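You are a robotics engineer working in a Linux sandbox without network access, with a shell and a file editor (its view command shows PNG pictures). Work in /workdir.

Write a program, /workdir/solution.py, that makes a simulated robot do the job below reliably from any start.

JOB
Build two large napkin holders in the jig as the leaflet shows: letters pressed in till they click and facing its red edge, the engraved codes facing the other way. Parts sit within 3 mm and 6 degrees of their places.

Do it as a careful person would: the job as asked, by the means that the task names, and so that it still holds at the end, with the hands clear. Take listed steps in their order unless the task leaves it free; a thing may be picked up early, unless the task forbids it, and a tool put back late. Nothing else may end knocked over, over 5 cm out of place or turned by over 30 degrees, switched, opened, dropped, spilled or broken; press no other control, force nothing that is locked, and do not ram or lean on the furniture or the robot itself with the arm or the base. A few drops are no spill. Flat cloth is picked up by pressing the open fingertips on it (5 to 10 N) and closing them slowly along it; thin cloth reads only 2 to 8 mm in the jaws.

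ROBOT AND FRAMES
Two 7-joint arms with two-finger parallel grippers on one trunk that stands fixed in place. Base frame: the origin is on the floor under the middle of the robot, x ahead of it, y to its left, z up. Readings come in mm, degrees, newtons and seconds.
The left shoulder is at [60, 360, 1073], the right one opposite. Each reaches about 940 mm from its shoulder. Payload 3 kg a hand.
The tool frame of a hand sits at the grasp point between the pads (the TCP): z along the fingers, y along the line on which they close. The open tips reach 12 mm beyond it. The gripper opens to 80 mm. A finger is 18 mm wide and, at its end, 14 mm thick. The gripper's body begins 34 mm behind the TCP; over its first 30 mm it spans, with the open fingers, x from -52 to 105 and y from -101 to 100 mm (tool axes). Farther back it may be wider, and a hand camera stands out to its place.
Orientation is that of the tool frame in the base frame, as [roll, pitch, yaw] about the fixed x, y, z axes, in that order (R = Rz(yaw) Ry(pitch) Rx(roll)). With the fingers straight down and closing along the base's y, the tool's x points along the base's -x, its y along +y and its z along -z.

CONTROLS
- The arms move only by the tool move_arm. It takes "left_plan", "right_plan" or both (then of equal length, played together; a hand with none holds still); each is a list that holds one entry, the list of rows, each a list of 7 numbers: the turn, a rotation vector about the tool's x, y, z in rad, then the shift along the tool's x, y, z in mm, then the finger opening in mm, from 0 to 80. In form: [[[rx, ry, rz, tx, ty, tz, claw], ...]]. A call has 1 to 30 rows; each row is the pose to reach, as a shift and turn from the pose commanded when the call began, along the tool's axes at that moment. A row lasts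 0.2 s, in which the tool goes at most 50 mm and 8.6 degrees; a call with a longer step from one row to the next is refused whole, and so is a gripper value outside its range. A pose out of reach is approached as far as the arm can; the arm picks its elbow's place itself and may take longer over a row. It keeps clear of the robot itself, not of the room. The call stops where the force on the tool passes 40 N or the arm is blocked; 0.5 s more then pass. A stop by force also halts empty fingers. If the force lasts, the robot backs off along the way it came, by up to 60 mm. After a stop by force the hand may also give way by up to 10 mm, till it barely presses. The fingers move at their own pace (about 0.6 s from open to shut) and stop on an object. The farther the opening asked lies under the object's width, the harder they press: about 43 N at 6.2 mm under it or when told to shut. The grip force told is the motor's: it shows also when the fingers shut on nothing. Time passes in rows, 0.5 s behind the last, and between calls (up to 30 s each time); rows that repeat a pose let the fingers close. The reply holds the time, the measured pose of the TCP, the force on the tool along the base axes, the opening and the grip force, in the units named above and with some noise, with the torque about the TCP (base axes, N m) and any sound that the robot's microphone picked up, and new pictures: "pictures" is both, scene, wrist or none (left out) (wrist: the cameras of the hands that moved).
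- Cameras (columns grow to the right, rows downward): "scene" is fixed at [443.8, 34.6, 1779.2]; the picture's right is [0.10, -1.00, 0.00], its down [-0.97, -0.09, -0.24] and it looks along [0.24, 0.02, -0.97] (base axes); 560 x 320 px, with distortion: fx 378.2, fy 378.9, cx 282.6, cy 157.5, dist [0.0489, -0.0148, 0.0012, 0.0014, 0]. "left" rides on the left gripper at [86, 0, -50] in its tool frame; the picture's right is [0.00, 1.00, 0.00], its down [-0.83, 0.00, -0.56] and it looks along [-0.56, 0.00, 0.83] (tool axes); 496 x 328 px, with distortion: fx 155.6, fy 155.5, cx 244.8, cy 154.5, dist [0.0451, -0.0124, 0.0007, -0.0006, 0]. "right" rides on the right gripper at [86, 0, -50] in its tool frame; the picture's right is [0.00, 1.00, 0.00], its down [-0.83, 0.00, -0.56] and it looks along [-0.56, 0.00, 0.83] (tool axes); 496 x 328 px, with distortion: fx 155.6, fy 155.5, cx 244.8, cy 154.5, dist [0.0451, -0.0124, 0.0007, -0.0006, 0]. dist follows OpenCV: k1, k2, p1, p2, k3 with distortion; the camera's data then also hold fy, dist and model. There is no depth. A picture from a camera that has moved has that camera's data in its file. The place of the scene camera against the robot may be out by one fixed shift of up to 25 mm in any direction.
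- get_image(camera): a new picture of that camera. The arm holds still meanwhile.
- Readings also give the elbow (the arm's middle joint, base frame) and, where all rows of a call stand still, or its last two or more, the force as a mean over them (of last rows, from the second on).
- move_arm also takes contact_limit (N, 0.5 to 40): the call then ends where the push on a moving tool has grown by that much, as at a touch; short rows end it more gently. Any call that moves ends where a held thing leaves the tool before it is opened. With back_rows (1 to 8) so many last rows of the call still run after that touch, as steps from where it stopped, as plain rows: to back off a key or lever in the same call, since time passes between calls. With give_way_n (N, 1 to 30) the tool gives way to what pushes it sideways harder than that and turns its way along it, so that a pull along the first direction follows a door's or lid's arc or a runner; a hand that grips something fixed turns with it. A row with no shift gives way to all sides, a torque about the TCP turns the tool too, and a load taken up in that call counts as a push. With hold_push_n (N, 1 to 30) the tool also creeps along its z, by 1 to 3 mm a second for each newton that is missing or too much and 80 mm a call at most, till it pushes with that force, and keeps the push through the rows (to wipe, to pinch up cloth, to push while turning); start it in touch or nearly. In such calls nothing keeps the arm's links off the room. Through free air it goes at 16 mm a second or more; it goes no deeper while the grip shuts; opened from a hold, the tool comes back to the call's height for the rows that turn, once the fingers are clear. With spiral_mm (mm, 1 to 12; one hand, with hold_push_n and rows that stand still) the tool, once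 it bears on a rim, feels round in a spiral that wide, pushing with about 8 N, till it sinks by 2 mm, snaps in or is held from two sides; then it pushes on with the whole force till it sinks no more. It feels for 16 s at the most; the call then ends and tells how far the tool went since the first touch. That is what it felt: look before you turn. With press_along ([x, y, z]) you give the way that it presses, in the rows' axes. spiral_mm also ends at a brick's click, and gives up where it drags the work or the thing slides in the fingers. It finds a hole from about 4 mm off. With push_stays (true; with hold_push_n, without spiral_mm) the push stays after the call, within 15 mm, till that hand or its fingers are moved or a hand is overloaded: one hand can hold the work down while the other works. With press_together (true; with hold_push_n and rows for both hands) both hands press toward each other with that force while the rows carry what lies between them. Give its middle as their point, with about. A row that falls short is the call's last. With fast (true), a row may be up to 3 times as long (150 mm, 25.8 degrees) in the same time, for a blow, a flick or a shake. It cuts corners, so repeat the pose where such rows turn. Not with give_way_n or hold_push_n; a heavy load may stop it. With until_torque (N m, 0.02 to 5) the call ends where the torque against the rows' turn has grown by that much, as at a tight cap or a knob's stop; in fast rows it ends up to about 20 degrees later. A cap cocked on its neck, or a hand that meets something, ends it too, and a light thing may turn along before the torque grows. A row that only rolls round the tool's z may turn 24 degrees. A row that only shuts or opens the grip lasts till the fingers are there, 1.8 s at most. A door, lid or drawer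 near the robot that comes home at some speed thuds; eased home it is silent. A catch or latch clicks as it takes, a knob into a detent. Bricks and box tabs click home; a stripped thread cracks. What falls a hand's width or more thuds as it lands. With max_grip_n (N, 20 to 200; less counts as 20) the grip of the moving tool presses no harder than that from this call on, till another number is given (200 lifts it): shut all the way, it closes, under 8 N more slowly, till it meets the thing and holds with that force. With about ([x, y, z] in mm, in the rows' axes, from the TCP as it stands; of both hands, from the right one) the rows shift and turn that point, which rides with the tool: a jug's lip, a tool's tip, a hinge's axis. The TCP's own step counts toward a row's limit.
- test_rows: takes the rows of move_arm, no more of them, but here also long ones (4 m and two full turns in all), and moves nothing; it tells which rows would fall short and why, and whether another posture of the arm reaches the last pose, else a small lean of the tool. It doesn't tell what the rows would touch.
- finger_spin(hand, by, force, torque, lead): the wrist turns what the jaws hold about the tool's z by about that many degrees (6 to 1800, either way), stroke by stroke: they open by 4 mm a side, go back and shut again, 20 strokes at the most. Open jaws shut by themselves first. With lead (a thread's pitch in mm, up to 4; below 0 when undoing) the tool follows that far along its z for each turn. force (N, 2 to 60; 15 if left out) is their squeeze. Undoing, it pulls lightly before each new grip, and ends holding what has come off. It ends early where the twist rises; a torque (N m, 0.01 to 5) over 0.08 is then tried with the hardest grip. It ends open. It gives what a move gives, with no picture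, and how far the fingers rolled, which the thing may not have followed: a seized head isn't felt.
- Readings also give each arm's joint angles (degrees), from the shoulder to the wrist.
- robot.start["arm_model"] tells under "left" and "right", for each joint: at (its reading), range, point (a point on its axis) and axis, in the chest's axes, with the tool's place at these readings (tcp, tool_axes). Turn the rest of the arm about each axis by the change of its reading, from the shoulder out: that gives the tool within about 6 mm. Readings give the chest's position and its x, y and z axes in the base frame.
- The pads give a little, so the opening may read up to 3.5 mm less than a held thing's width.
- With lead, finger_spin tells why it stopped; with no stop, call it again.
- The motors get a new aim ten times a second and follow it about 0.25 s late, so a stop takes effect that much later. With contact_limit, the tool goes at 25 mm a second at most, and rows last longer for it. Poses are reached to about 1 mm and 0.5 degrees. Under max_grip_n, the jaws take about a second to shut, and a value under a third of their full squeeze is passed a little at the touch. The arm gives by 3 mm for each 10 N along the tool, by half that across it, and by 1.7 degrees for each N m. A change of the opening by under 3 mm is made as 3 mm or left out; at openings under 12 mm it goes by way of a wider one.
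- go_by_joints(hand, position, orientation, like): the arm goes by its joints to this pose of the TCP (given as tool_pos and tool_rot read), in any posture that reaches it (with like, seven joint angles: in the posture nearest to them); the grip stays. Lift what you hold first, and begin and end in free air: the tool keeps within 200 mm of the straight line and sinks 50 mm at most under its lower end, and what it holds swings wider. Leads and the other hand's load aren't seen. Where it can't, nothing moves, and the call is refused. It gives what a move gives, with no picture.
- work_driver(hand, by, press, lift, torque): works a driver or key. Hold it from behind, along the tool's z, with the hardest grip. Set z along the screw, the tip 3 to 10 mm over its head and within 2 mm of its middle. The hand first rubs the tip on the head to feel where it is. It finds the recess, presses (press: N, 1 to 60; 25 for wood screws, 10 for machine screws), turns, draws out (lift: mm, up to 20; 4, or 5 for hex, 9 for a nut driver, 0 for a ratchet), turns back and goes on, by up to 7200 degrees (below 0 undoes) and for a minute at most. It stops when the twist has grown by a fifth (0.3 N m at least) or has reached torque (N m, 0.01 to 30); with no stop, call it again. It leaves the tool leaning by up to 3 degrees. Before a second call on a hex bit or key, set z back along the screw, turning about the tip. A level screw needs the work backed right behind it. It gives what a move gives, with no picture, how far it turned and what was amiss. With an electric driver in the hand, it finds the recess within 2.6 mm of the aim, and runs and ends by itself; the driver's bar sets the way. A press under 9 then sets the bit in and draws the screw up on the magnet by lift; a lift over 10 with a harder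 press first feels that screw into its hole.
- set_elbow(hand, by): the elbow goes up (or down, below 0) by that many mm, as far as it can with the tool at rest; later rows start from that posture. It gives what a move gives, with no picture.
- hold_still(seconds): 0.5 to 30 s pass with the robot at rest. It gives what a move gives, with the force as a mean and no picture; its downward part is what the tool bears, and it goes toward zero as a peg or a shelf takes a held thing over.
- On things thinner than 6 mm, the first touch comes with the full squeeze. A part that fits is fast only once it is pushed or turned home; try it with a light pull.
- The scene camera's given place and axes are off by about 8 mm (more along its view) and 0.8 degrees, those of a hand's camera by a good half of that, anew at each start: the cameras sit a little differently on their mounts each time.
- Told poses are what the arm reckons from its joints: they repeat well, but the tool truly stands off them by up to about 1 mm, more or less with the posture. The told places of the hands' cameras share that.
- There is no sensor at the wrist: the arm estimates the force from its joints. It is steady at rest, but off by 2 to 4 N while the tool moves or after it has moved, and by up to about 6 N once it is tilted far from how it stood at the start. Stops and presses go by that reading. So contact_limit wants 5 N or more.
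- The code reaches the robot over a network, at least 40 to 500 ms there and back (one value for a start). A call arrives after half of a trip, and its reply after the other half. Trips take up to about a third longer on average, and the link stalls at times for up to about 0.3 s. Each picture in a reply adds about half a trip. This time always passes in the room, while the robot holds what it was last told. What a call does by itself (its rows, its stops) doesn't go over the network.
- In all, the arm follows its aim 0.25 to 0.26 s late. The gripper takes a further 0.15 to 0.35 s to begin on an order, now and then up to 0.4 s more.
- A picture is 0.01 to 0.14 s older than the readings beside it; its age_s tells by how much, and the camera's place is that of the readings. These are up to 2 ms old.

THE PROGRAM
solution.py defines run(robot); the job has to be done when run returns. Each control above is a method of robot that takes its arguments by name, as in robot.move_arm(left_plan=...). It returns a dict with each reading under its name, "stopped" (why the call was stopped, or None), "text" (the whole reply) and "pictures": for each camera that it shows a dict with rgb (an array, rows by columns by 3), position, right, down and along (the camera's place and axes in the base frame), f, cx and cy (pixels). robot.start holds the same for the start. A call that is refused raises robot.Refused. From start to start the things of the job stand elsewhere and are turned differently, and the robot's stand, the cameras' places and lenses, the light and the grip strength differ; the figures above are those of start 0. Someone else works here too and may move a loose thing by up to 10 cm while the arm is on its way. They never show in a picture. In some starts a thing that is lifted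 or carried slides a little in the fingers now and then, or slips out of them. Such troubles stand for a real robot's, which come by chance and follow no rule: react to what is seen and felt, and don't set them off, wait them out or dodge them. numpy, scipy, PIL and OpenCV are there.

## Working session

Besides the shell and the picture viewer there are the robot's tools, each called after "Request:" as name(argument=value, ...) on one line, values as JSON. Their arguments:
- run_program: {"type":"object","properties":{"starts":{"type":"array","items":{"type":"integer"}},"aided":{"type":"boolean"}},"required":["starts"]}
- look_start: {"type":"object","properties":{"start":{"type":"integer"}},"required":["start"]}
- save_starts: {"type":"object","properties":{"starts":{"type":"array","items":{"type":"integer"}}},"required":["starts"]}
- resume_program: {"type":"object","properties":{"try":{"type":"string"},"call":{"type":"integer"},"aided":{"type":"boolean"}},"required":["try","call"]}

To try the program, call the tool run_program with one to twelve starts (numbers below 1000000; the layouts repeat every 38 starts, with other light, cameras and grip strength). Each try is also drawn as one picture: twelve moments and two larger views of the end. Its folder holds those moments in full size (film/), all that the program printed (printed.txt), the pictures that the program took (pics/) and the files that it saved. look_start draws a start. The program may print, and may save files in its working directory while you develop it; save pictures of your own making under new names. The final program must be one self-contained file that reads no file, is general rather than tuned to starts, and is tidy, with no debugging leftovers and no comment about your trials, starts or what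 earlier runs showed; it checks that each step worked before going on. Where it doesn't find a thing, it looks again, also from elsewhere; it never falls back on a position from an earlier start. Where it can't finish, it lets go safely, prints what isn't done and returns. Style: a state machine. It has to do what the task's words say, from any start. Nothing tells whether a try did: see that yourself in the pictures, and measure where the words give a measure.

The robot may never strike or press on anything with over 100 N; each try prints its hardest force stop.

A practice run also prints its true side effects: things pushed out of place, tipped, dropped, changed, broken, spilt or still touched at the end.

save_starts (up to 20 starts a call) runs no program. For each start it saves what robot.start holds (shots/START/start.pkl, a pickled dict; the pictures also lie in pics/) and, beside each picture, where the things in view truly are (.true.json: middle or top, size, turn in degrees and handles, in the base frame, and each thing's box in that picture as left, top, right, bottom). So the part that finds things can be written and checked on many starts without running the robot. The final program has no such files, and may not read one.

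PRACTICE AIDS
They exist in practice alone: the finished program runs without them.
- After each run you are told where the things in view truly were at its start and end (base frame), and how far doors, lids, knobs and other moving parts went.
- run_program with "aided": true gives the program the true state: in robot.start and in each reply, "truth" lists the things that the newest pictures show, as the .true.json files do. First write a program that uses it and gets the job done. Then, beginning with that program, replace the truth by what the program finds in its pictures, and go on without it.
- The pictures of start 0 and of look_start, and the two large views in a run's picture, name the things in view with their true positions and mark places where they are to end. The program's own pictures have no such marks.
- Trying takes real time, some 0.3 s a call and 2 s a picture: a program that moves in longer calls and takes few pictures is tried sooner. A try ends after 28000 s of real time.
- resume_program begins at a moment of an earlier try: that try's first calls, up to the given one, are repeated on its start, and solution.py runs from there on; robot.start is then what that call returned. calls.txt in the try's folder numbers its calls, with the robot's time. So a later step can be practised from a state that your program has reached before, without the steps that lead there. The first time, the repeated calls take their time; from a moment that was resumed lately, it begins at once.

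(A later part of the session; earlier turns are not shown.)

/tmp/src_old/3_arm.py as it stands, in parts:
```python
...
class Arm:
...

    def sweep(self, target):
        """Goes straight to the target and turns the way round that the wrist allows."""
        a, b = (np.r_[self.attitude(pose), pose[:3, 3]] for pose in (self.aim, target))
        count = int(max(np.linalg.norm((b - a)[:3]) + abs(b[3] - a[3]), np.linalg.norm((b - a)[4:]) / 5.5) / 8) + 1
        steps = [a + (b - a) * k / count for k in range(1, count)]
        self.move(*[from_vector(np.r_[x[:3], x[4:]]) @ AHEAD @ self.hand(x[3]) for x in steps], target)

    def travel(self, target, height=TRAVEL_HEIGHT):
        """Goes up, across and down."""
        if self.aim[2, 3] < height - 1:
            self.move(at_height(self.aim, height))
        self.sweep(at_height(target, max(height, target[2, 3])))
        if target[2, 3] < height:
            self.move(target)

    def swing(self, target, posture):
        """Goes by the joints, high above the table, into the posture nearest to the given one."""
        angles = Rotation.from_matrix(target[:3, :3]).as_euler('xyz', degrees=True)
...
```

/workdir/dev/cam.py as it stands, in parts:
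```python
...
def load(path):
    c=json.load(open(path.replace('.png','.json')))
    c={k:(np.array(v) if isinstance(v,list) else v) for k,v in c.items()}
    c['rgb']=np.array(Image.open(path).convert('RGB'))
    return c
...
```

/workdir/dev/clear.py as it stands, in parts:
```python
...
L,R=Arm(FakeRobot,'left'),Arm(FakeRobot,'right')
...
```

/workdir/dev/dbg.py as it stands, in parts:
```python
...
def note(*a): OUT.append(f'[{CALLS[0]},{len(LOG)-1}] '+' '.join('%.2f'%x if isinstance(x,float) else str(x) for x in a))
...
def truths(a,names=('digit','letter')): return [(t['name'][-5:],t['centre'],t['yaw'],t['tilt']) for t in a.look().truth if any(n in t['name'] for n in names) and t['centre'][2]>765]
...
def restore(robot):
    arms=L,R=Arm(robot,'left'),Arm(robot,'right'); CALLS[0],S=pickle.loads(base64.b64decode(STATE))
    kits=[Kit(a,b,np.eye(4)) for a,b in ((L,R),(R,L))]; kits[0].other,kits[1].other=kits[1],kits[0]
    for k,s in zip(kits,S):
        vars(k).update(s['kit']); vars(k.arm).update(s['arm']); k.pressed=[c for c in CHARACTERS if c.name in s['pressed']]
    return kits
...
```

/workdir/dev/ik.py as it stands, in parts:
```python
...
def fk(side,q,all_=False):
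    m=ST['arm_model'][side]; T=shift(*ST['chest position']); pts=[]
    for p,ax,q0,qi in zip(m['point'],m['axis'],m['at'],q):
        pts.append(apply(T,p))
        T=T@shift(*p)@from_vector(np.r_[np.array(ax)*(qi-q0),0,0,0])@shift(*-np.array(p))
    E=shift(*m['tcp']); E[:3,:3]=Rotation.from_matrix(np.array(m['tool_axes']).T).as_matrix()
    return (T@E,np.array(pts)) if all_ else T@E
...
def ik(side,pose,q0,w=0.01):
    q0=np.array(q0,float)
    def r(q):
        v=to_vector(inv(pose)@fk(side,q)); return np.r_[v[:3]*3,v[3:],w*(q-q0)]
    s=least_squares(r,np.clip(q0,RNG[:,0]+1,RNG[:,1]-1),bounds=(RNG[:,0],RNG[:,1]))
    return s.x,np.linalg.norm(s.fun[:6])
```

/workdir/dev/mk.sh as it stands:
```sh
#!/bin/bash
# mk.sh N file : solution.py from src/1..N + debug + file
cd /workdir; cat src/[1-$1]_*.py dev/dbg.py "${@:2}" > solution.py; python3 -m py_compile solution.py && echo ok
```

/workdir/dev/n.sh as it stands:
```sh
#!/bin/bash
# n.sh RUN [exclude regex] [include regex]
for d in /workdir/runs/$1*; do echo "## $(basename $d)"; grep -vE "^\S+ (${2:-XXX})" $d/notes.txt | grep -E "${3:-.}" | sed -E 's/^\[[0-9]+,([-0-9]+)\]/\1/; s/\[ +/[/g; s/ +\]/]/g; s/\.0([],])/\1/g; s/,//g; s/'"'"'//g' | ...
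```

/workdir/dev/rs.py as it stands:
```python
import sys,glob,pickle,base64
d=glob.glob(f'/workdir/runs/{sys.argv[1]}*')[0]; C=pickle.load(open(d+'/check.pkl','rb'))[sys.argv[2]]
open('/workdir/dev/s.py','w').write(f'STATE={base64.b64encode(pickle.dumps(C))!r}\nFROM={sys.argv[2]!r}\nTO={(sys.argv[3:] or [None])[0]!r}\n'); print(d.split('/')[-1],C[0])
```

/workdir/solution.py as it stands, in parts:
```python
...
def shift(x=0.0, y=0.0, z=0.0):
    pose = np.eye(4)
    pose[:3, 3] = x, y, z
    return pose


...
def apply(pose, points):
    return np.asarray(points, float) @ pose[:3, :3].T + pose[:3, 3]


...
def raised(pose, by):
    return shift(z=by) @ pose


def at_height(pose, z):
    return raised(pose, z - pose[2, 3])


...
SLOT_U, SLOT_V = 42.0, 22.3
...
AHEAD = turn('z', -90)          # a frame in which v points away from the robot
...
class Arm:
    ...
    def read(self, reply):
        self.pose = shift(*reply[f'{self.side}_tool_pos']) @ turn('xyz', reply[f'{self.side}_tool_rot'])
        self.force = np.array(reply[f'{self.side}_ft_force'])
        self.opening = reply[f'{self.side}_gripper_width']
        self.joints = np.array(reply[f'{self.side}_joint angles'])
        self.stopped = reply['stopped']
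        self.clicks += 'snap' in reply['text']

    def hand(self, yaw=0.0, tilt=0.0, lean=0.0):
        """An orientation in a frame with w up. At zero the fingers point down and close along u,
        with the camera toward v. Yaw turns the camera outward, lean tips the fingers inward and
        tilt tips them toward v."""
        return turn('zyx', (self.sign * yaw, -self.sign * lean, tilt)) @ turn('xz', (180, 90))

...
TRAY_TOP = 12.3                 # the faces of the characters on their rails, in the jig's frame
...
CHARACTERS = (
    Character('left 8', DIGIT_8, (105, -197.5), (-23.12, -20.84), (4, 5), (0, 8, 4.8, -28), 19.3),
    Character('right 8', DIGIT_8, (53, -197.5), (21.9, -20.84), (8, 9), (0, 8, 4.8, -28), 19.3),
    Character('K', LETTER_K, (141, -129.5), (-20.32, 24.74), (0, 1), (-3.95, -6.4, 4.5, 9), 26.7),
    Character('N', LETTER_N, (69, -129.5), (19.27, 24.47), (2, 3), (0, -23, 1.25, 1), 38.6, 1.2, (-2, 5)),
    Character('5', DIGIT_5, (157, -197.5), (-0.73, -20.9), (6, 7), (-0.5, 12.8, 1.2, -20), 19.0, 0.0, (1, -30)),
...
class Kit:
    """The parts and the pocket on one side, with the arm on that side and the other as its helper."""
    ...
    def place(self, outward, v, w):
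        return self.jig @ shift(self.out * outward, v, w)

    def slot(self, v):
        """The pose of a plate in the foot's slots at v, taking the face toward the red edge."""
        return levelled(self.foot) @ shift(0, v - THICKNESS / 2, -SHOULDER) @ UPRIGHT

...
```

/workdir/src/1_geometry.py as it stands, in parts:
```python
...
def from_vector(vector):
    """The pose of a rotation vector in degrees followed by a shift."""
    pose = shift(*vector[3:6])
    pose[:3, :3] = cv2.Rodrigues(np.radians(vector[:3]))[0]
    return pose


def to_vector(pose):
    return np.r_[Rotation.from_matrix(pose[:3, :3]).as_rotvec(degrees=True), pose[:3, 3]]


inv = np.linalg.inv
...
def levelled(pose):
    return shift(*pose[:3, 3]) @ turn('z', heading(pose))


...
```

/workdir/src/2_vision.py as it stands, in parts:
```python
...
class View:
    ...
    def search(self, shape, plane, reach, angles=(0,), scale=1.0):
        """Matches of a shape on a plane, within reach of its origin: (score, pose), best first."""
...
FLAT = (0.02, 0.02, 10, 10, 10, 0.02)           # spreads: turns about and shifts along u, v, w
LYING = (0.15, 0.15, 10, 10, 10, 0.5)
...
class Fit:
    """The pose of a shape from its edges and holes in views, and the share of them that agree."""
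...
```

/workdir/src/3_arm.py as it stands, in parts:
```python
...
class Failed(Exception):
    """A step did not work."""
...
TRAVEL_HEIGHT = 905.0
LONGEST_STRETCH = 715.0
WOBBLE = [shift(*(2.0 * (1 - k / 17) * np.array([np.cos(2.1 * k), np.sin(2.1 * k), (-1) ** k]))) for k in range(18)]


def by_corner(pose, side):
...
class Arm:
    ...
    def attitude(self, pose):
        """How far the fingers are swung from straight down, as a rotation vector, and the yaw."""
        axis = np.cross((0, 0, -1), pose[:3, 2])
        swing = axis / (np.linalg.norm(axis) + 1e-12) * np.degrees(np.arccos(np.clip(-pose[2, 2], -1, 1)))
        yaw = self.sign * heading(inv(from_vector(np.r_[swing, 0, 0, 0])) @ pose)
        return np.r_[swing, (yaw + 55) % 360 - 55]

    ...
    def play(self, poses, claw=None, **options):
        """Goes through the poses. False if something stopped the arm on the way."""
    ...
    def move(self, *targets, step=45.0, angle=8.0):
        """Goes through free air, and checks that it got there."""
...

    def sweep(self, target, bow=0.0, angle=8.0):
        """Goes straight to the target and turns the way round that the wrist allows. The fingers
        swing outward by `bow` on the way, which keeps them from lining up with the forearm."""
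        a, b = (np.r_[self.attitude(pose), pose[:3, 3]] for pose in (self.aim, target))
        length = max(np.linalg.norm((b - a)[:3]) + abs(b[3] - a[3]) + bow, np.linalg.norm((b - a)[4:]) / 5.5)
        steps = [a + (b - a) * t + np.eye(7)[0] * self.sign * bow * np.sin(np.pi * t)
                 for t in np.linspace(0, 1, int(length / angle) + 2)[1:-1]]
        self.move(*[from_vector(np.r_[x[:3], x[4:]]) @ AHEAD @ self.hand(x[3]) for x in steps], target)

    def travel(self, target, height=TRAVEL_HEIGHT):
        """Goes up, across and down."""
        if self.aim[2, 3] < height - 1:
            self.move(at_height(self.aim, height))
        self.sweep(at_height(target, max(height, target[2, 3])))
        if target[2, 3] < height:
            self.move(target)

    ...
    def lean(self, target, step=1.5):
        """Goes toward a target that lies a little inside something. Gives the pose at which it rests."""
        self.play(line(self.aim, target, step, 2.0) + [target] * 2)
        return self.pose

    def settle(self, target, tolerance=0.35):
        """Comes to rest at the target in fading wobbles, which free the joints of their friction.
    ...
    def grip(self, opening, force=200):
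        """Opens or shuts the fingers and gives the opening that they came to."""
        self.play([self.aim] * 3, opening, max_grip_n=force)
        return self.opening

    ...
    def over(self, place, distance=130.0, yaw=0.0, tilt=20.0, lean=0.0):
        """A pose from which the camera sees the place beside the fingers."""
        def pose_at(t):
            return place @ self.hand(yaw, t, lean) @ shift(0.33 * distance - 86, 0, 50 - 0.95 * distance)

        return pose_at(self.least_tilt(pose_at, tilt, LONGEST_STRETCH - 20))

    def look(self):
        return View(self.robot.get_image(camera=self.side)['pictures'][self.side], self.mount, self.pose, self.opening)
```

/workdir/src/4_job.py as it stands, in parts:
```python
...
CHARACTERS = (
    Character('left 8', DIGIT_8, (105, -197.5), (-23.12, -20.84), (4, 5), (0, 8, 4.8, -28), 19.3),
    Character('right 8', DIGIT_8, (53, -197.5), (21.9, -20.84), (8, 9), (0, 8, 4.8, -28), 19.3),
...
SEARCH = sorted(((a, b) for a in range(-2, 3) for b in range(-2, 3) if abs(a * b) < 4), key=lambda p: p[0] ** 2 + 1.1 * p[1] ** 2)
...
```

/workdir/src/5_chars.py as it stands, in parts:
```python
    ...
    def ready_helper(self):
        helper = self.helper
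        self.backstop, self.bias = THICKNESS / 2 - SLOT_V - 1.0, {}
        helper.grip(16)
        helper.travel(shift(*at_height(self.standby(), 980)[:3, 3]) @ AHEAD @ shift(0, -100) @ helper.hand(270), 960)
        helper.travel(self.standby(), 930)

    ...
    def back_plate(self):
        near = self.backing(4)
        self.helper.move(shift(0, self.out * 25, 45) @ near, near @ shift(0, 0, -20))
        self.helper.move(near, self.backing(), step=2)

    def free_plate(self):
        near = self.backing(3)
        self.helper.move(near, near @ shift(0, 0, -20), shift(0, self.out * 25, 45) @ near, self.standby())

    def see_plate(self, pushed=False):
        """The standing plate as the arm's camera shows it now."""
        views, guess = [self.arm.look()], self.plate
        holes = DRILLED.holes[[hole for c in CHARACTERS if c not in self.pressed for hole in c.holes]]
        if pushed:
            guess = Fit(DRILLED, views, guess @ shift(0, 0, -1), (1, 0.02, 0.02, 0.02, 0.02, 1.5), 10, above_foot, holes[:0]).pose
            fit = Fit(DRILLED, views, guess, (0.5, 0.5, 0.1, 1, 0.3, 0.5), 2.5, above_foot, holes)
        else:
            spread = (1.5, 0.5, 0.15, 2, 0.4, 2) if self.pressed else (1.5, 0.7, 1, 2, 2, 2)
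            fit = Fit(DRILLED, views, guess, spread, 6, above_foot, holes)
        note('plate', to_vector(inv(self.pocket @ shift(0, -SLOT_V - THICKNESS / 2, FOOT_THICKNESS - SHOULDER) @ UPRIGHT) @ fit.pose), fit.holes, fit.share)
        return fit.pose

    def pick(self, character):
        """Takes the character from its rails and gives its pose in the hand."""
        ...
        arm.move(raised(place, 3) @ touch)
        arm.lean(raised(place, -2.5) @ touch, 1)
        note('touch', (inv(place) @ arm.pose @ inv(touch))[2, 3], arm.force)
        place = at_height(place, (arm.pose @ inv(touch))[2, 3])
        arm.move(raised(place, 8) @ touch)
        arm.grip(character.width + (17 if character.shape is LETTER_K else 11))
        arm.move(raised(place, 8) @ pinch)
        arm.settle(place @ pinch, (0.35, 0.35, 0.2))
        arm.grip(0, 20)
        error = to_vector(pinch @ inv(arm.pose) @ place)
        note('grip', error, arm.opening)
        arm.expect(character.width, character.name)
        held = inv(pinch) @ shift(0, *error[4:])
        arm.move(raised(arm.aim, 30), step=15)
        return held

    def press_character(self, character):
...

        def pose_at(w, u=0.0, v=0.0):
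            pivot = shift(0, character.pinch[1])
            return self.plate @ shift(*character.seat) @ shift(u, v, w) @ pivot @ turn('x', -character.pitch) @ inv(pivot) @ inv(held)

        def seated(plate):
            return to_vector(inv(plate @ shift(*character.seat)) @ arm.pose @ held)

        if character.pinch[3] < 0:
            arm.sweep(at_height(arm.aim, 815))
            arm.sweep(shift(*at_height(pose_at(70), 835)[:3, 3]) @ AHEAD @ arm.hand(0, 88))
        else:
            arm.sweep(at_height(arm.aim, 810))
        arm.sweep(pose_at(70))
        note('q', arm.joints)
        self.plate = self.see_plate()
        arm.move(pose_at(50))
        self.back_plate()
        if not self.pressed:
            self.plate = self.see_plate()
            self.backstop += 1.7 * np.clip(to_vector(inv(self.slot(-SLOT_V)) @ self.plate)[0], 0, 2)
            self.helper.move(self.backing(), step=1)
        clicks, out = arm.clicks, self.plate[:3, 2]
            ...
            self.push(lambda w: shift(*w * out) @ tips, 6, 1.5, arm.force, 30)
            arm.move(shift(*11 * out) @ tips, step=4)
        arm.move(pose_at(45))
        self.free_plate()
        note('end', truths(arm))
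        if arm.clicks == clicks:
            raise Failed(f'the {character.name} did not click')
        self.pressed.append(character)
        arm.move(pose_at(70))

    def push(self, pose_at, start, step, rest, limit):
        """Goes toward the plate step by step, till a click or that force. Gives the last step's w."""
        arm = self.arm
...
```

Request:
run_program(starts=[5,9,17,12], aided=true)

```text
start 5: the program ran to its end; ended at 57 s after 26 calls; force stops 2, the hardest at 40 N; side effects: none; picture: runs/053_start5/film.png
truly, at the start (base frame, mm): large slotted foot middle [505.0, 420.0, 758.0], turned -90.0 degrees; large engraved plate middle [595.0, 420.0, 804.0], turned -90.0 degrees; large drilled plate middle [728.0, 420.0, 797.0], turned -90.0 degrees; large slotted foot middle [505.0, -210.0, 758.0], turned -90.0 degrees; large engraved plate middle [595.0, -210.0, 804.0], turned -90.0 degrees; large drilled plate middle [727.0, -210.0, 797.0], turned -90.0 degrees; large letter k middle [576.0, 246.0, 755.0], turned -90.0 degrees; large letter n middle [576.0, 174.0, 755.0], turned -90.0 degrees; large digit eight middle [508.0, 210.0, 755.0], turned -90.0 degrees; large digit five middle [508.0, 262.0, 755.0], turned -90.0 degrees; large digit eight middle [508.0, 158.0, 755.0], turned -90.0 degrees; large letter k middle [576.0, -36.0, 755.0], turned -90.0 degrees; large letter n middle [576.0, 36.0, 755.0], turned -90.0 degrees; large digit eight middle [508.0, 52.0, 755.0], turned -90.0 degrees; large digit five middle [508.0, -52.0, 755.0], turned -90.0 degrees; large digit eight middle [508.0, 0.0, 755.0], turned -90.0 degrees
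truly, at the end (base frame, mm): large slotted foot middle [505.0, 420.0, 758.0], turned -90.0 degrees; large engraved plate middle [595.0, 420.0, 804.0], turned -90.0 degrees; large drilled plate middle [728.0, 420.0, 797.0], turned -90.0 degrees; large slotted foot middle [505.0, -210.0, 758.0], turned -90.0 degrees; large engraved plate middle [595.0, -210.0, 804.0], turned -90.0 degrees; large drilled plate middle [727.0, -210.0, 797.0], turned -90.0 degrees; large letter k middle [588.0, 251.0, 755.0], turned -93.0 degrees; large letter n middle [576.0, 174.0, 755.0], turned -90.0 degrees; large digit eight middle [508.0, 210.0, 755.0], turned -90.0 degrees; large digit five middle [508.0, 262.0, 755.0], turned -90.0 degrees; large digit eight middle [508.0, 158.0, 755.0], turned -90.0 degrees; large letter k middle [576.0, -36.0, 755.0], turned -90.0 degrees; large letter n middle [579.0, 36.0, 755.0], turned -92.0 degrees; large digit eight middle [508.0, 52.0, 755.0], turned -90.0 degrees; large digit five middle [508.0, -52.0, 755.0], turned -90.0 degrees; large digit eight middle [508.0, 0.0, 755.0], turned -90.0 degrees
ALL DONE

start 9: the program ran to its end; ended at 59 s after 26 calls; force stops 2, the hardest at 40 N; side effects: none; picture: runs/053_start9/film.png
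truly, at the start (base frame, mm): large slotted foot middle [505.0, 220.0, 758.0], turned -90.0 degrees; large engraved plate middle [595.0, 220.0, 804.0], turned -90.0 degrees; large drilled plate middle [728.0, 220.0, 797.0], turned -90.0 degrees; large slotted foot middle [505.0, -410.0, 758.0], turned -90.0 degrees; large engraved plate middle [595.0, -410.0, 804.0], turned -90.0 degrees; large drilled plate middle [728.0, -410.0, 797.0], turned -90.0 degrees; large letter k middle [576.0, 46.0, 755.0], turned -90.0 degrees; large letter n middle [576.0, -26.0, 755.0], turned -90.0 degrees; large digit eight middle [508.0, 10.0, 755.0], turned -90.0 degrees; large digit five middle [508.0, 62.0, 755.0], turned -90.0 degrees; large digit eight middle [508.0, -42.0, 755.0], turned -90.0 degrees; large letter k middle [576.0, -236.0, 755.0], turned -90.0 degrees; large letter n middle [576.0, -164.0, 755.0], turned -90.0 degrees; large digit eight middle [508.0, -148.0, 755.0], turned -90.0 degrees; large digit five middle [508.0, -252.0, 755.0], turned -90.0 degrees; large digit eight middle [508.0, -200.0, 755.0], turned -90.0 degrees
truly, at the end (base frame, mm): large slotted foot middle [505.0, 220.0, 758.0], turned -90.0 degrees; large engraved plate middle [595.0, 220.0, 804.0], turned -90.0 degrees; large drilled plate middle [728.0, 220.0, 797.0], turned -90.0 degrees; large slotted foot middle [505.0, -410.0, 758.0], turned -90.0 degrees; large engraved plate middle [595.0, -410.0, 804.0], turned -90.0 degrees; large drilled plate middle [728.0, -410.0, 797.0], turned -90.0 degrees; large letter k middle [582.0, 49.0, 755.0], turned -90.0 degrees; large letter n middle [576.0, -26.0, 755.0], turned -90.0 degrees; large digit eight middle [508.0, 10.0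, 755.0], turned -90.0 degrees; large digit five middle [508.0, 62.0, 755.0], turned -90.0 degrees; large digit eight middle [508.0, -42.0, 755.0], turned -90.0 degrees; large letter k middle [576.0, -236.0, 755.0], turned -90.0 degrees; large letter n middle [579.0, -164.0, 755.0], turned -92.0 degrees; large digit eight middle [508.0, -148.0, 755.0], turned -90.0 degrees; large digit five middle [508.0, -252.0, 755.0], turned -90.0 degrees; large digit eight middle [508.0, -200.0, 755.0], turned -90.0 degrees
ALL DONE

start 17: the program ran to its end; ended at 56 s after 26 calls; force stops 2, the hardest at 40 N; side effects: none; picture: runs/053_start17/film.png
truly, at the start (base frame, mm): large slotted foot middle [655.0, 370.0, 758.0], turned -90.0 degrees; large engraved plate middle [745.0, 370.0, 804.0], turned -90.0 degrees; large drilled plate middle [878.0, 370.0, 797.0], turned -90.0 degrees; large slotted foot middle [655.0, -260.0, 758.0], turned -90.0 degrees; large engraved plate middle [745.0, -260.0, 804.0], turned -90.0 degrees; large drilled plate middle [878.0, -260.0, 797.0], turned -90.0 degrees; large letter k middle [726.0, 196.0, 755.0], turned -90.0 degrees; large letter n middle [726.0, 124.0, 755.0], turned -90.0 degrees; large digit eight middle [658.0, 160.0, 755.0], turned -90.0 degrees; large digit five middle [658.0, 212.0, 755.0], turned -90.0 degrees; large digit eight middle [658.0, 108.0, 755.0], turned -90.0 degrees; large letter k middle [726.0, -86.0, 755.0], turned -90.0 degrees; large letter n middle [726.0, -14.0, 755.0], turned -90.0 degrees; large digit eight middle [658.0, 2.0, 755.0], turned -90.0 degrees; large digit five middle [658.0, -102.0, 755.0], turned -90.0 degrees; large digit eight middle [658.0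, -50.0, 755.0], turned -90.0 degrees
truly, at the end (base frame, mm): large slotted foot middle [655.0, 370.0, 758.0], turned -90.0 degrees; large engraved plate middle [745.0, 370.0, 804.0], turned -90.0 degrees; large drilled plate middle [878.0, 370.0, 797.0], turned -90.0 degrees; large slotted foot middle [655.0, -260.0, 758.0], turned -90.0 degrees; large engraved plate middle [745.0, -260.0, 804.0], turned -90.0 degrees; large drilled plate middle [878.0, -260.0, 797.0], turned -90.0 degrees; large letter k middle [774.0, 220.0, 749.0], turned -30.0 degrees; large letter n middle [726.0, 124.0, 755.0], turned -90.0 degrees; large digit eight middle [658.0, 160.0, 755.0], turned -90.0 degrees; large digit five middle [658.0, 212.0, 755.0], turned -90.0 degrees; large digit eight middle [658.0, 108.0, 755.0], turned -90.0 degrees; large letter k middle [726.0, -86.0, 755.0], turned -90.0 degrees; large letter n middle [730.0, -14.0, 755.0], turned -93.0 degrees; large digit eight middle [658.0, 2.0, 755.0], turned -90.0 degrees; large digit five middle [658.0, -102.0, 755.0], turned -90.0 degrees; large digit eight middle [658.0, -50.0, 755.0], turned -90.0 degrees
ALL DONE

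start 12: the program ran to its end; ended at 59 s after 26 calls; force stops 2, the hardest at 40 N; side effects: none; picture: runs/053_start12/film.png
truly, at the start (base frame, mm): large slotted foot middle [605.0, 420.0, 758.0], turned -90.0 degrees; large engraved plate middle [695.0, 420.0, 804.0], turned -90.0 degrees; large drilled plate middle [828.0, 420.0, 797.0], turned -90.0 degrees; large slotted foot middle [605.0, -210.0, 758.0], turned -90.0 degrees; large engraved plate middle [695.0, -210.0, 804.0], turned -90.0 degrees; large drilled plate middle [828.0, -210.0, 797.0], turned -90.0 degrees; large letter k middle [676.0, 246.0, 755.0], turned -90.0 degrees; large letter n middle [676.0, 174.0, 755.0], turned -90.0 degrees; large digit eight middle [608.0, 210.0, 755.0], turned -90.0 degrees; large digit five middle [608.0, 262.0, 755.0], turned -90.0 degrees; large digit eight middle [608.0, 158.0, 755.0], turned -90.0 degrees; large letter k middle [676.0, -36.0, 755.0], turned -90.0 degrees; large letter n middle [676.0, 36.0, 755.0], turned -90.0 degrees; large digit eight middle [608.0, 52.0, 755.0], turned -90.0 degrees; large digit five middle [608.0, -52.0, 755.0], turned -90.0 degrees; large digit eight middle [608.0, 0.0, 755.0], turned -90.0 degrees
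truly, at the end (base frame, mm): large slotted foot middle [605.0, 420.0, 758.0], turned -90.0 degrees; large engraved plate middle [695.0, 420.0, 804.0], turned -90.0 degrees; large drilled plate middle [828.0, 420.0, 797.0], turned -90.0 degrees; large slotted foot middle [605.0, -210.0, 758.0], turned -90.0 degrees; large engraved plate middle [695.0, -210.0, 804.0], turned -90.0 degrees; large drilled plate middle [828.0, -210.0, 797.0], turned -90.0 degrees; large letter k middle [683.0, 246.0, 755.0], turned -97.0 degrees; large letter n middle [676.0, 174.0, 755.0], turned -90.0 degrees; large digit eight middle [608.0, 210.0, 755.0], turned -90.0 degrees; large digit five middle [608.0, 262.0, 755.0], turned -90.0 degrees; large digit eight middle [608.0, 158.0, 755.0], turned -90.0 degrees; large letter k middle [676.0, -36.0, 755.0], turned -90.0 degrees; large letter n middle [700.0, 31.0, 753.0], turned -126.0 degrees; large digit eight middle [608.0, 52.0, 755.0], turned -90.0 degrees; large digit five middle [608.0, -52.0, 755.0], turned -90.0 degrees; large digit eight middle [608.0, 0.0, 755.0], turned -90.0 degrees
ALL DONE
```

```bash
cd /workdir; W=160 dev/n.sh 053 XXX .
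```

```text
## 053_start12
0 ! move_arm stopped in row 3 (left hand): the force on the tool passed its limit at 40 N (the readings are from after the stop); the commanded pose is now the 
0 MOVE FAILED target [741.14 231.35 763.43 -180. -62. -0.07] at [711.7 230.8 778.9 -179.9 -61.7 -0.4] q [1.7 42.1 10.6 111.4 -160.8 37.1 -17.5]
0 P l l FAIL the left arm did not get to its pose (stopped in row 3 (left hand): the force on the tool passed its limit at 40 N (the readings are from after the
0 ! move_arm stopped in row 3 (right hand): the force on the tool passed its limit at 40 N (the readings are from after the stop); the commanded pose is now the
0 MOVE FAILED target [740.9 41.35 763.43 -180. -62. -0.07] at [724.2 45.1 779.2 -179.5 -61.5 -0.8] q [75.2 82. -63.6 83.6 -60.2 -4.8 -43.1]
0 P r l FAIL the right arm did not get to its pose (stopped in row 3 (right hand): the force on the tool passed its limit at 40 N (the readings are from after t
## 053_start17
0 ! move_arm stopped in row 3 (left hand): the force on the tool passed its limit at 40 N (the readings are from after the stop); the commanded pose is now the 
0 MOVE FAILED target [800.5 173.89 763.43 180. -62. 0.01] at [768.9 173. 780.2 -179.7 -61.8 -0.3] q [16.3 49.9 -0.8 94.1 -149.8 28.1 -19.1]
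0 P l l FAIL the left arm did not get to its pose (stopped in row 3 (left hand): the force on the tool passed its limit at 40 N (the readings are from after the
0 ! move_arm stopped in row 2 (right hand): the force on the tool passed its limit at 40 N (the readings are from after the stop); the commanded pose is now the
0 MOVE FAILED target [800.53 -16.11 763.42 180. -62. 0.01] at [765.3 -14.3 782. -179.9 -61.8 -0.1] q [71.8 89.2 -68.9 86.9 -33.3 -15. -64.8]
0 P r l FAIL the right arm did not get to its pose (stopped in row 2 (right hand): the force on the tool passed its limit at 40 N (the readings are from after t
## 053_start5
0 ! move_arm stopped in row 3 (left hand): the force on the tool passed its limit at 40 N (the readings are from after the stop); the commanded pose is now the 
0 MOVE FAILED target [653.37 223.05 763.43 -180. -62. -0.05] at [622.5 222.2 779.3 -179.9 -61.3 0.1] q [37.9 35.3 -19.4 127.4 -158.8 39.7 4.1]
0 P l l FAIL the left arm did not get to its pose (stopped in row 3 (left hand): the force on the tool passed its limit at 40 N (the readings are from after the
0 ! move_arm stopped in row 2 (right hand): the force on the tool passed its limit at 40 N (the readings are from after the stop); the commanded pose is now the
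0 MOVE FAILED target [653.21 33.05 763.43 -180. -62. -0.05] at [615.6 32.5 782.8 179.8 -62. 0.] q [99.3 88.6 -71. 111.7 -36.2 -15.5 -53.2]
0 P r l FAIL the right arm did not get to its pose (stopped in row 2 (right hand): the force on the tool passed its limit at 40 N (the readings are from after t
## 053_start9
0 ! move_arm stopped in row 3 (left hand): the force on the tool passed its limit at 40 N (the readings are from after the stop); the commanded pose is now the 
0 MOVE FAILED target [645.38 15.4 763.43 -180. -62. -0.04] at [616.7 15.2 777.5 179.8 -61.5 0.2] q [68.5 49.5 -34.1 108.3 -123.1 25.2 -7.6]
0 P l l FAIL the left arm did not get to its pose (stopped in row 3 (left hand): the force on the tool passed its limit at 40 N (the readings are from after the
0 ! move_arm stopped in row 3 (right hand): the force on the tool passed its limit at 40 N (the readings are from after the stop); the commanded pose is now the
0 MOVE FAILED target [645.24 -174.6 763.43 -180. -62. -0.04] at [614.5 -173.9 780.5 -179.5 -62. -0.6] q [43.9 36.1 -20. 126. -151.2 39.3 1.4]
0 P r l FAIL the right arm did not get to its pose (stopped in row 3 (right hand): the force on the tool passed its limit at 40 N (the readings are from after t
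```

```bash
cd /workdir; cat dev/ik.py; python3 - <<'E'
import pickle
s=pickle.load(open('/workdir/shots/36/start.pkl','rb'))
print(s['arm_model']['left']['range'], s['arm_model']['right']['range'])
E
grep -l go_by_joints runs/*/calls.txt | head; grep -h go_by_joints runs/*/calls.txt | head -5 | cut -c1-300
```

```text
exec(open('/workdir/dev/clear.py').read())
from scipy.optimize import least_squares
ST=FakeRobot.start
def fk(side,q,all_=False):
    m=ST['arm_model'][side]; T=shift(*ST['chest position']); pts=[]
    for p,ax,q0,qi in zip(m['point'],m['axis'],m['at'],q):
        pts.append(apply(T,p))
        T=T@shift(*p)@from_vector(np.r_[np.array(ax)*(qi-q0),0,0,0])@shift(*-np.array(p))
    E=shift(*m['tcp']); E[:3,:3]=Rotation.from_matrix(np.array(m['tool_axes']).T).as_matrix()
    return (T@E,np.array(pts)) if all_ else T@E
RNG=np.array(ST['arm_model']['left']['range'])
def ik(side,pose,q0,w=0.01):
    q0=np.array(q0,float)
    def r(q):
        v=to_vector(inv(pose)@fk(side,q)); return np.r_[v[:3]*3,v[3:],w*(q-q0)]
    s=least_squares(r,np.clip(q0,RNG[:,0]+1,RNG[:,1]-1),bounds=(RNG[:,0],RNG[:,1]))
    return s.x,np.linalg.norm(s.fun[:6])
[[-164.0, 164.0], [-99.0, 99.0], [-164.0, 164.0], [6.0, 174.0], [-164.0, 164.0], [-33.0, 179.0], [-209.0, 119.0]] [[-164.0, 164.0], [-99.0, 99.0], [-164.0, 164.0], [6.0, 174.0], [-164.0, 164.0], [-33.0, 179.0], [-209.0, 119.0]]
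runs/027_start36/calls.txt
runs/029_start36/calls.txt
runs/030_start36/calls.txt
runs/031_start36/calls.txt
runs/033_start36/calls.txt
runs/035_start17/calls.txt
runs/035_start36/calls.txt
runs/036_start36/calls.txt
runs/037_start11/calls.txt
runs/037_start17/calls.txt
266 434.6 s go_by_joints
264 430.9 s go_by_joints
322 505.1 s go_by_joints
341 536.5 s go_by_joints
389 596.3 s go_by_joints
```

```bash
cd /workdir; grep -B1 -A1 go_by_joints runs/036_start36/calls.txt runs/035_start17/calls.txt | head -12; grep -B3 -A3 go_by_joints runs/036_start36/solution.py | head -40
cat > dev/p1.py <<'E'
exec(open('/workdir/dev/ik.py').read())
for F,cy in ((505,105),(505,-95),(655,55),(655,-45),(605,105),(605,-95)):
    jig=shift(F+200.5,cy,748)@AHEAD
    k=Kit(L,R,jig); k.foot=raised(k.pocket,9)
    for c in (CHARACTERS[1],CHARACTERS[4],CHARACTERS[3]):
        pinch=L.pinch(*c.pinch); A=at_height(k.place(*c.tray,TRAY_TOP)@pinch,860); B=at_height(k.slot(-SLOT_V)@shift(*c.seat,70)@pinch,860)
        qa,ea=ik('left',A,[20,40,0,100,-15,70,20]); qb,eb=ik('left',B,[30,40,-10,105,-135,40,-10])
        P=np.array([fk('left',qa+(qb-qa)*t) for t in np.linspace(0,1,11)])
        H=hand(30)[::7]; low=min(apply(p,H)[:,2].min() for p in P)
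        print(F,cy,c.name[0],qa.round(),qb.round(),'dy',(P[:,1,3].max()-A[1,3]).round(),'dz',(P[:,2,3].min()-860).round(),(P[:,2,3].max()-860).round(),'low',low.round(),round(ea+eb,1))
E
python3 dev/p1.py
```

```text
runs/036_start36/calls.txt-146 242.0 s move_arm
runs/036_start36/calls.txt:147 246.7 s go_by_joints
runs/036_start36/calls.txt-148 248.7 s move_arm
--
runs/036_start36/calls.txt-180 317.6 s move_arm
runs/036_start36/calls.txt:181 322.1 s go_by_joints
runs/036_start36/calls.txt-182 324.2 s move_arm
--
runs/035_start17/calls.txt-147 218.7 s move_arm
runs/035_start17/calls.txt:148 223.2 s go_by_joints
runs/035_start17/calls.txt-149 224.9 s move_arm
--
        start, end, posture = (down, level, WRIST_AHEAD) if ahead else (level, down, WRIST_DOWN)
        self.travel(start)
        angles = Rotation.from_matrix(end[:3, :3]).as_euler('xyz', degrees=True)
        self.read(self.robot.go_by_joints(hand=self.side, position=end[:3, 3].tolist(), orientation=angles.tolist(), like=list(posture)))
        self.aim, self.wrist_ahead = self.pose if self.stopped else end, abs(self.joints[4]) > 90
        if self.stopped:
            raise Failed(f'the {self.side} arm was stopped ({self.stopped})')
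505 105 r [ -38.   47.   63.  116.  -30.   72. -136.] [  32.   21.  -10.  134. -149.   37.  -12.] dy 63.0 dz -75.0 -0.0 low 759.0 0.0
505 105 5 [ -20.   19.   31.  129.   -7.   55. -164.] [  33.   20.  -11.  139. -154.   49.   -6.] dy 56.0 dz -19.0 1.0 low 804.0 0.0
505 105 N [ -34.   29.   53.  129.  -39.   38. -132.] [  41.   30.  -12.  140. -149.   79.   -0.] dy 92.0 dz -80.0 -0.0 low 738.0 0.0
505 -95 r [  -5.   54.   53.   93.  -23.   74. -127.] [  42.   32.   -2.  115. -118.   40.  -33.] dy 44.0 dz -63.0 -0.0 low 775.0 0.0
505 -95 5 [ -24.   46.   60.  113.  -31.   64. -128.] [  44.   31.   -3.  120. -126.   49.  -24.] dy 24.0 dz -74.0 -0.0 low 763.0 0.0
505 -95 N [  -3.   40.   44.  107.  -39.   47. -118.] [  51.   39.   -4.  118. -130.   74.  -15.] dy 68.0 dz -72.0 0.0 low 760.0 0.0
655 55 r [  -5.   58.   39.   71.  -20.   87. -148.] [  29.   40.  -11.   99. -139.   22.  -22.] dy 61.0 dz -30.0 13.0 low 808.0 0.0
655 55 5 [ -20.   47.   41.   90.  -24.   73. -153.] [  29.   39.  -11.  105. -149.   34.  -13.] dy 43.0 dz -30.0 1.0 low 805.0 0.0
655 55 N [ -11.   47.   38.   92.  -35.   53. -140.] [  36.   44.  -13.  109. -150.   63.   -5.] dy 70.0 dz -61.0 0.0 low 766.0 0.0
655 -45 r [  11.   67.   34.   50.  -16.   94. -145.] [  33.   45.   -7.   91. -121.   25.  -38.] dy 48.0 dz -24.0 19.0 low 815.0 0.0
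655 -45 5 [  -9.   52.   40.   81.  -24.   76. -146.] [  35.   44.   -9.   97. -133.   34.  -25.] dy 34.0 dz -34.0 -0.0 low 803.0 0.0
655 -45 N [   2.   53.   35.   79.  -33.   57. -136.] [  41.   49.  -10.   98. -140.   60.  -14.] dy 59.0 dz -51.0 0.0 low 783.0 0.0
605 105 r [ -19.   49.   45.   92.  -22.   79. -147.] [  28.   32.  -11.  113. -150.   28.  -13.] dy 67.0 dz -38.0 1.0 low 798.0 0.0
605 105 5 [ -30.   39.   44.  106.  -24.   67. -155.] [  28.   31.  -12.  119. -156.   40.   -6.] dy 47.0 dz -34.0 -0.0 low 794.0 0.0
605 105 N [ -22.   39.   43.  108.  -37.   46. -140.] [  36.   38.  -14.  123. -153.   69.   -1.] dy 82.0 dz -73.0 0.0 low 748.0 0.0
605 -95 r [   9.   62.   40.   62.  -18.   87. -138.] [  37.   42.   -4.   97. -116.   32.  -40.] dy 43.0 dz -34.0 3.0 low 805.0 0.0
605 -95 5 [ -10.   50.   45.   90.  -25.   72. -139.] [  39.   41.   -6.  102. -127.   40.  -28.] dy 27.0 dz -46.0 -0.0 low 792.0 0.0
605 -95 N [   4.   50.   37.   85.  -35.   55. -129.] [  46.   48.   -8.  102. -134.   65.  -18.] dy 58.0 dz -58.0 0.0 low 777.0 0.0
```

```bash
cd /workdir; python3 - <<'E'
p='src/3_arm.py'; s=open(p).read()
old=s[s.index('    def sweep(self, target, bow'):s.index('    def travel(')]
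new='''    def sweep(self, target):
        """Goes straight to the target and turns the way round that the wrist allows."""
        a, b = (np.r_[self.attitude(pose), pose[:3, 3]] for pose in (self.aim, target))
        count = int(max(np.linalg.norm((b - a)[:3]) + abs(b[3] - a[3]), np.linalg.norm((b - a)[4:]) / 5.5) / 8) + 1
        steps = [a + (b - a) * k / count for k in range(1, count)]
        self.move(*[from_vector(np.r_[x[:3], x[4:]]) @ AHEAD @ self.hand(x[3]) for x in steps], target)

    def repose(self, target, posture):
        """Goes by the joints to the target, in the posture nearest to the given one."""
        angles = Rotation.from_matrix(target[:3, :3]).as_euler('xyz', degrees=True)
        self.read(self.robot.go_by_joints(hand=self.side, position=target[:3, 3].tolist(),
                                          orientation=angles.tolist(), like=list(posture)))
        self.aim = self.pose if self.stopped else target
        if self.stopped:
            raise Failed(f'the {self.side} arm was stopped ({self.stopped})')

'''
s=s.replace(old,new).replace("LONGEST_STRETCH = 715.0\n","LONGEST_STRETCH = 715.0\nWRIST_DOWN = (20, 25, 0, 110, 0, 60, -120)          # postures, as joint angles\nWRIST_AHEAD = (30, 20, -8, 125, -135, 40, -15)\n")
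open(p,'w').write(s)
E
cat > dev/x6.py <<'E'
from dataclasses import replace
def main(robot):
    kits=restore(robot); k=kits[1]; a=k.arm
    for c,pinches in ((CHARACTERS[0],[(0,9.5,5.3,-28)]),(CHARACTERS[3],[(0,-9,0,0.01),(0,0,0,9),(0,0,0,-20)]),(CHARACTERS[4],[(-.5,12.8,0,-20),(-.5,12.8,0,-8),(0,-4.9,0,-30)])):
      for pi in pinches:
        shape=c.shape; pinch=a.pinch(*pi); tilt=pi[3]
        camera = apply(pinch, (86, 0, -50)); place = k.place(*c.tray, TRAY_TOP); a.grip(0); views=[]
        for spot in ((0, 32, 62), (0, 75, 62)) if tilt < -10 else ((0, 0, 125), (0, 45, 110)):
            a.travel(place @ shift(*(spot - camera)) @ pinch, 0 if views else 870)
            views.append(a.look())
            if len(views) == 1:
                score, pose = views[0].search(shape, place, 12, (-6, 0, 6), 2.0)[0]
                place = Fit(shape, views, pose, FLAT).pose
        place=levelled(Fit(shape, views, place, LYING[:5] + (2,)).pose)
        touch = a.pinch(0, 0 if tilt < 0 else max(pi[1], -15), 0, tilt)
        a.move(raised(place, 3) @ touch); tr=[]
        for d in (-1,-2.5,-4):
            a.lean(raised(place, d) @ touch, 1); tr+=[(a.pose @ inv(touch))[2, 3],a.force[2]]
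        note('touch',c.name,pi,np.array(tr))
        place = at_height(place, tr[2])
        a.move(raised(place, 8) @ touch); a.grip(c.width+8); a.move(raised(place, 8) @ pinch)
        if pi[2]>0:
            a.settle(place@pinch,0.3); out=[]
            for cmd in (19.3,19,18.7,18.4,18.1,17.8,17.3):
                a.grip(cmd); a.play([a.aim]*3); out+=[cmd,a.opening,robot.gf[a.side],'|']; a.grip(26)
            note('curve',*out)
        else:
            out=[]
            for d in (0.0,0.4,0.8,1.2,1.6,2.0):
                a.settle(raised(place,-d)@pinch,(.35,.35,.15)); a.grip(c.width-0.9); out+=[(place@pinch)[2,3]-a.pose[2,3],a.opening,'|']; a.grip(c.width+8)
            note('depths',*out)
        a.move(raised(a.aim,30))
    note([(t['name'][-5:],t['centre'],t['yaw'],t['tilt']) for t in a.look().truth if 'digit' in t['name'] or 'letter' in t['name']])
E
python3 dev/rs.py 045_start20 ready0; dev/mk.sh 5 dev/s.py dev/x6.py
```

```text
045_start20 232
ok
```

Request:
resume_program(try="045_start20", call=232, aided=true)

```text
start 20: the program ran to its end; ended at 1204 s after 309 calls; force stops 0; side effects: none; picture: runs/054_start20/film.png
truly, at the start (base frame, mm): large slotted foot middle [605.0, 270.0, 758.0], turned -90.0 degrees; large engraved plate middle [695.0, 270.0, 804.0], turned -90.0 degrees; large drilled plate middle [828.0, 270.0, 797.0], turned -90.0 degrees; large slotted foot middle [605.0, -360.0, 758.0], turned -90.0 degrees; large engraved plate middle [695.0, -360.0, 804.0], turned -90.0 degrees; large drilled plate middle [828.0, -360.0, 797.0], turned -90.0 degrees; large letter k middle [676.0, 96.0, 755.0], turned -90.0 degrees; large letter n middle [676.0, 24.0, 755.0], turned -90.0 degrees; large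 digit eight middle [608.0, 60.0, 755.0], turned -90.0 degrees; large digit five middle [608.0, 112.0, 755.0], turned -90.0 degrees; large digit eight middle [608.0, 8.0, 755.0], turned -90.0 degrees; large letter k middle [676.0, -186.0, 755.0], turned -90.0 degrees; large letter n middle [676.0, -114.0, 755.0], turned -90.0 degrees; large digit eight middle [608.0, -98.0, 755.0], turned -90.0 degrees; large digit five middle [608.0, -202.0, 755.0], turned -90.0 degrees; large digit eight middle [608.0, -150.0, 755.0], turned -90.0 degrees
truly, at the end (base frame, mm): large slotted foot middle [806.0, 50.0, 753.0], turned -90.0 degrees; large engraved plate middle [695.0, 270.0, 804.0], turned -90.0 degrees; large drilled plate middle [786.0, -140.0, 806.0], turned -90.0 degrees; large slotted foot middle [805.0, -140.0, 753.0], turned -90.0 degrees; large engraved plate middle [695.0, -360.0, 804.0], turned -90.0 degrees; large drilled plate middle [783.0, 49.0, 805.0], turned -90.0 degrees; large letter k middle [676.0, 96.0, 755.0], turned -90.0 degrees; large letter n middle [676.0, 24.0, 755.0], turned -90.0 degrees; large digit eight middle [608.0, 60.0, 755.0], turned -90.0 degrees; large digit five middle [608.0, 112.0, 755.0], turned -90.0 degrees; large digit eight middle [608.0, 8.0, 755.0], turned -90.0 degrees; large letter k middle [676.0, -186.0, 755.0], turned -90.0 degrees; large letter n middle [670.0, -100.0, 754.0], turned -63.0 degrees; large digit eight middle [608.0, -98.0, 755.0], turned -90.0 degrees; large digit five middle [614.0, -201.0, 755.0], turned -99.0 degrees; large digit eight middle [608.0, -149.0, 755.0], turned -90.0 degrees
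ALL DONE
```

```bash
cd /workdir; W=260 dev/n.sh 054 settle .
```

```text
## 054_start20
1 touch left 8 (0 9.5 5.3 -28) [760.58 1.2 760.58 5. 760.48 7.6]
1 curve 19.30 19.20 0.00 | 19 19.20 0.10 | 18.70 19.20 0.10 | 18.40 19.00 2.10 | 18.10 18.00 12.70 | 17.80 17.80 23.60 | 17.30 17.80 19.00 |
3 touch N (0 -9 0 0.01) [760.6 2.8 760.5 5.5 760.5 9.5]
3 depths -0.20 38.20 | 0.50 37.90 | 0.80 37.90 | 0.80 37.90 | 1.00 38.20 | 1.30 38.40 |
5 touch N (0 0 0 9) [760.45 2.3 760.45 6.3 760.45 8.2]
5 depths 0.11 37.70 | 0.41 37.70 | 0.81 37.70 | 1.31 37.70 | 1.71 37.70 | 1.91 37.70 |
7 touch N (0 0 0 -20) [760.55 4.5 760.45 9. 760.45 11.7]
7 depths 0.31 37.20 | 0.41 37.20 | 0.21 37.20 | 1.21 37.20 | 1.81 37.20 | 2.11 37.20 |
9 touch 5 (-0.5 12.8 0 -20) [760.53 0.5 760.44 3. 760.34 8.2]
9 depths -0.21 18.00 | 0.49 18.50 | 0.89 18.50 | 1.19 18.50 | 1.59 18.50 | 1.99 18.50 |
11 touch 5 (-0.5 12.8 0 -8) [760.68 4. 760.58 6.4 760.58 11.1]
11 depths -0.09 18.00 | 0.51 18.50 | 0.81 18.50 | 1.21 18.70 | 1.21 17.50 | 1.51 17.50 |
13 touch 5 (0 -4.9 0 -30) [760.71 1. 760.61 6.4 760.61 8.8]
13 depths -0.10 18.00 | 0.10 18.00 | 0.90 18.00 | 1.30 18.00 | 1.70 18.00 | 1.90 18.00 |
14 [(ter k [676 96 755] -90 0) (ter n [676 24 755] -90 0) (eight [608 60 755] -90 0) ( five [608 112 755] -90 0) (eight [608 8 755] -90 0) (ter k [676 -186 755] -90 0) (ter n [670 -100 754] -63 12) (eight [608 -98 755] -90 0) ( five [614 -201 755] -99 0) (eigh
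```

```bash
cd /workdir; python3 - <<'E'
p='src/5_chars.py'; s=open(p).read()
old=s[s.index("        if character.pinch[3] < 0:\n            arm.sweep(at_height(arm.aim, 815))"):s.index("        note('q', arm.joints)")]
new='''        arm.move(self.staging(arm.aim))
        arm.repose(self.staging(pose_at(70)), WRIST_AHEAD)
        arm.move(pose_at(70))
'''
s=s.replace(old,new)
s=s.replace("        arm.move(pose_at(70))\n\n    def push","        arm.move(pose_at(70))\n        self.turn_back()\n\n    def push")
s=s.replace("    def see_plate(",'''    def staging(self, pose):
        """That orientation at the place over the tray where the wrist has room to turn over."""
        return shift(*self.place(70, -140, 170)[:3, 3] - pose[:3, 3]) @ pose

    def turn_back(self):
        arm = self.arm
        arm.move(self.staging(arm.aim))
        arm.repose(self.staging(AHEAD @ arm.hand()), WRIST_DOWN)

    def see_plate(''')
s=s.replace("        arm.grip(0, 20)\n","        arm.grip(character.width - 0.55)\n")
s=s.replace("note('grip', error, arm.opening)","note('grip', error, arm.opening, arm.robot.gf[arm.side])")
open(p,'w').write(s)
p='src/4_job.py'; s=open(p).read()
s=s.replace("(0, 8, 4.8, -28), 19.3","(0, 9.5, 5.3, -28), 19.25")
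open(p,'w').write(s)
E
cat > dev/x6.py <<'E'
def main(robot):
    kits=restore(robot); self=k=kits[0]; arm=k.arm; k.ready_helper()
    for character in (CHARACTERS[0],CHARACTERS[2]):
        held = self.pick(character)
        def pose_at(w, u=0.0, v=0.0):
            return self.plate @ shift(*character.seat) @ shift(u, v, w) @ inv(held)
        def seated(plate):
            return to_vector(inv(plate @ shift(*character.seat)) @ arm.pose @ held)
        arm.move(self.staging(arm.aim)); t=robot.t
        arm.repose(self.staging(pose_at(70)), WRIST_AHEAD); note('q', arm.joints, robot.t-t, to_vector(inv(arm.aim)@arm.pose))
        arm.move(pose_at(70)); note('q', arm.joints)
        self.plate = self.see_plate()
        arm.move(pose_at(50)); self.back_plate()
        arm.grip(0,20)
        for u, v in 1.2 * np.array(SEARCH[:9]):
            arm.move(pose_at(14, u, v), pose_at(30), step=8)
            self.plate = self.see_plate()
            arm.settle(pose_at(12.5, u, v), 0.3)
            note('before', truths(arm), arm.opening)
            rest = arm.force
            arm.lean(pose_at(9, u, v), 1)
            w = self.push(lambda w: pose_at(w, u, v), 8, 1.0, rest, 5)
            now = seated(self.see_plate(True))
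            note('entry', u, v, seated(self.plate), now, arm.opening, arm.force - rest)
            if now[5] < 8.9: break
        w=self.push(lambda w: pose_at(w, u, v), w - 1, 1.0, rest, 13)
        note('deep',seated(self.plate),seated(self.see_plate(True)),arm.force-rest)
        for w in np.arange(5.5,10,0.5):
            arm.lean(pose_at(w,u,v),1)
            a=seated(self.plate); b=seated(self.see_plate(True)); f=arm.force-rest
            arm.grip(character.width+5); arm.play([arm.aim]*5)
            T=truths(arm); note('hang',w,a[3:],b[3:],f,T)
            if not any(t[0][-1]==character.name[-1].lower().replace('8','t') and t[3]>80 for t in T): break
            arm.grip(0,20)
        arm.grip(character.width+9); arm.move(shift(-9)@arm.aim,step=3); arm.move(pose_at(45)); self.free_plate(); arm.move(pose_at(70)); self.turn_back(); note('q',arm.joints)
E
dev/mk.sh 5 dev/s.py dev/x6.py
```

```text
ok
```

Request:
resume_program(try="045_start20", call=232, aided=true)

```text
start 20: the program ran to its end; ended at 808 s after 241 calls; force stops 0; side effects: none; picture: runs/055_start20/film.png
truly, at the start (base frame, mm): large slotted foot middle [605.0, 270.0, 758.0], turned -90.0 degrees; large engraved plate middle [695.0, 270.0, 804.0], turned -90.0 degrees; large drilled plate middle [828.0, 270.0, 797.0], turned -90.0 degrees; large slotted foot middle [605.0, -360.0, 758.0], turned -90.0 degrees; large engraved plate middle [695.0, -360.0, 804.0], turned -90.0 degrees; large drilled plate middle [828.0, -360.0, 797.0], turned -90.0 degrees; large letter k middle [676.0, 96.0, 755.0], turned -90.0 degrees; large letter n middle [676.0, 24.0, 755.0], turned -90.0 degrees; large digit eight middle [608.0, 60.0, 755.0], turned -90.0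 degrees; large digit five middle [608.0, 112.0, 755.0], turned -90.0 degrees; large digit eight middle [608.0, 8.0, 755.0], turned -90.0 degrees; large letter k middle [676.0, -186.0, 755.0], turned -90.0 degrees; large letter n middle [676.0, -114.0, 755.0], turned -90.0 degrees; large digit eight middle [608.0, -98.0, 755.0], turned -90.0 degrees; large digit five middle [608.0, -202.0, 755.0], turned -90.0 degrees; large digit eight middle [608.0, -150.0, 755.0], turned -90.0 degrees
truly, at the end (base frame, mm): large slotted foot middle [804.0, 50.0, 753.0], turned -90.0 degrees; large engraved plate middle [695.0, 270.0, 804.0], turned -90.0 degrees; large drilled plate middle [782.0, -140.0, 805.0], turned -90.0 degrees; large slotted foot middle [805.0, -140.0, 753.0], turned -90.0 degrees; large engraved plate middle [695.0, -360.0, 804.0], turned -90.0 degrees; large drilled plate middle [782.0, 50.0, 805.0], turned -90.0 degrees; large letter k middle [779.0, 70.0, 830.0], turned -90.0 degrees; large letter n middle [676.0, 24.0, 755.0], turned -90.0 degrees; large digit eight middle [723.0, 82.0, 747.0], turned -126.0 degrees; large digit five middle [608.0, 112.0, 755.0], turned -90.0 degrees; large digit eight middle [608.0, 8.0, 755.0], turned -90.0 degrees; large letter k middle [676.0, -186.0, 755.0], turned -90.0 degrees; large letter n middle [676.0, -114.0, 755.0], turned -90.0 degrees; large digit eight middle [608.0, -98.0, 755.0], turned -90.0 degrees; large digit five middle [608.0, -202.0, 755.0], turned -90.0 degrees; large digit eight middle [608.0, -150.0, 755.0], turned -90.0 degrees
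ALL DONE
```

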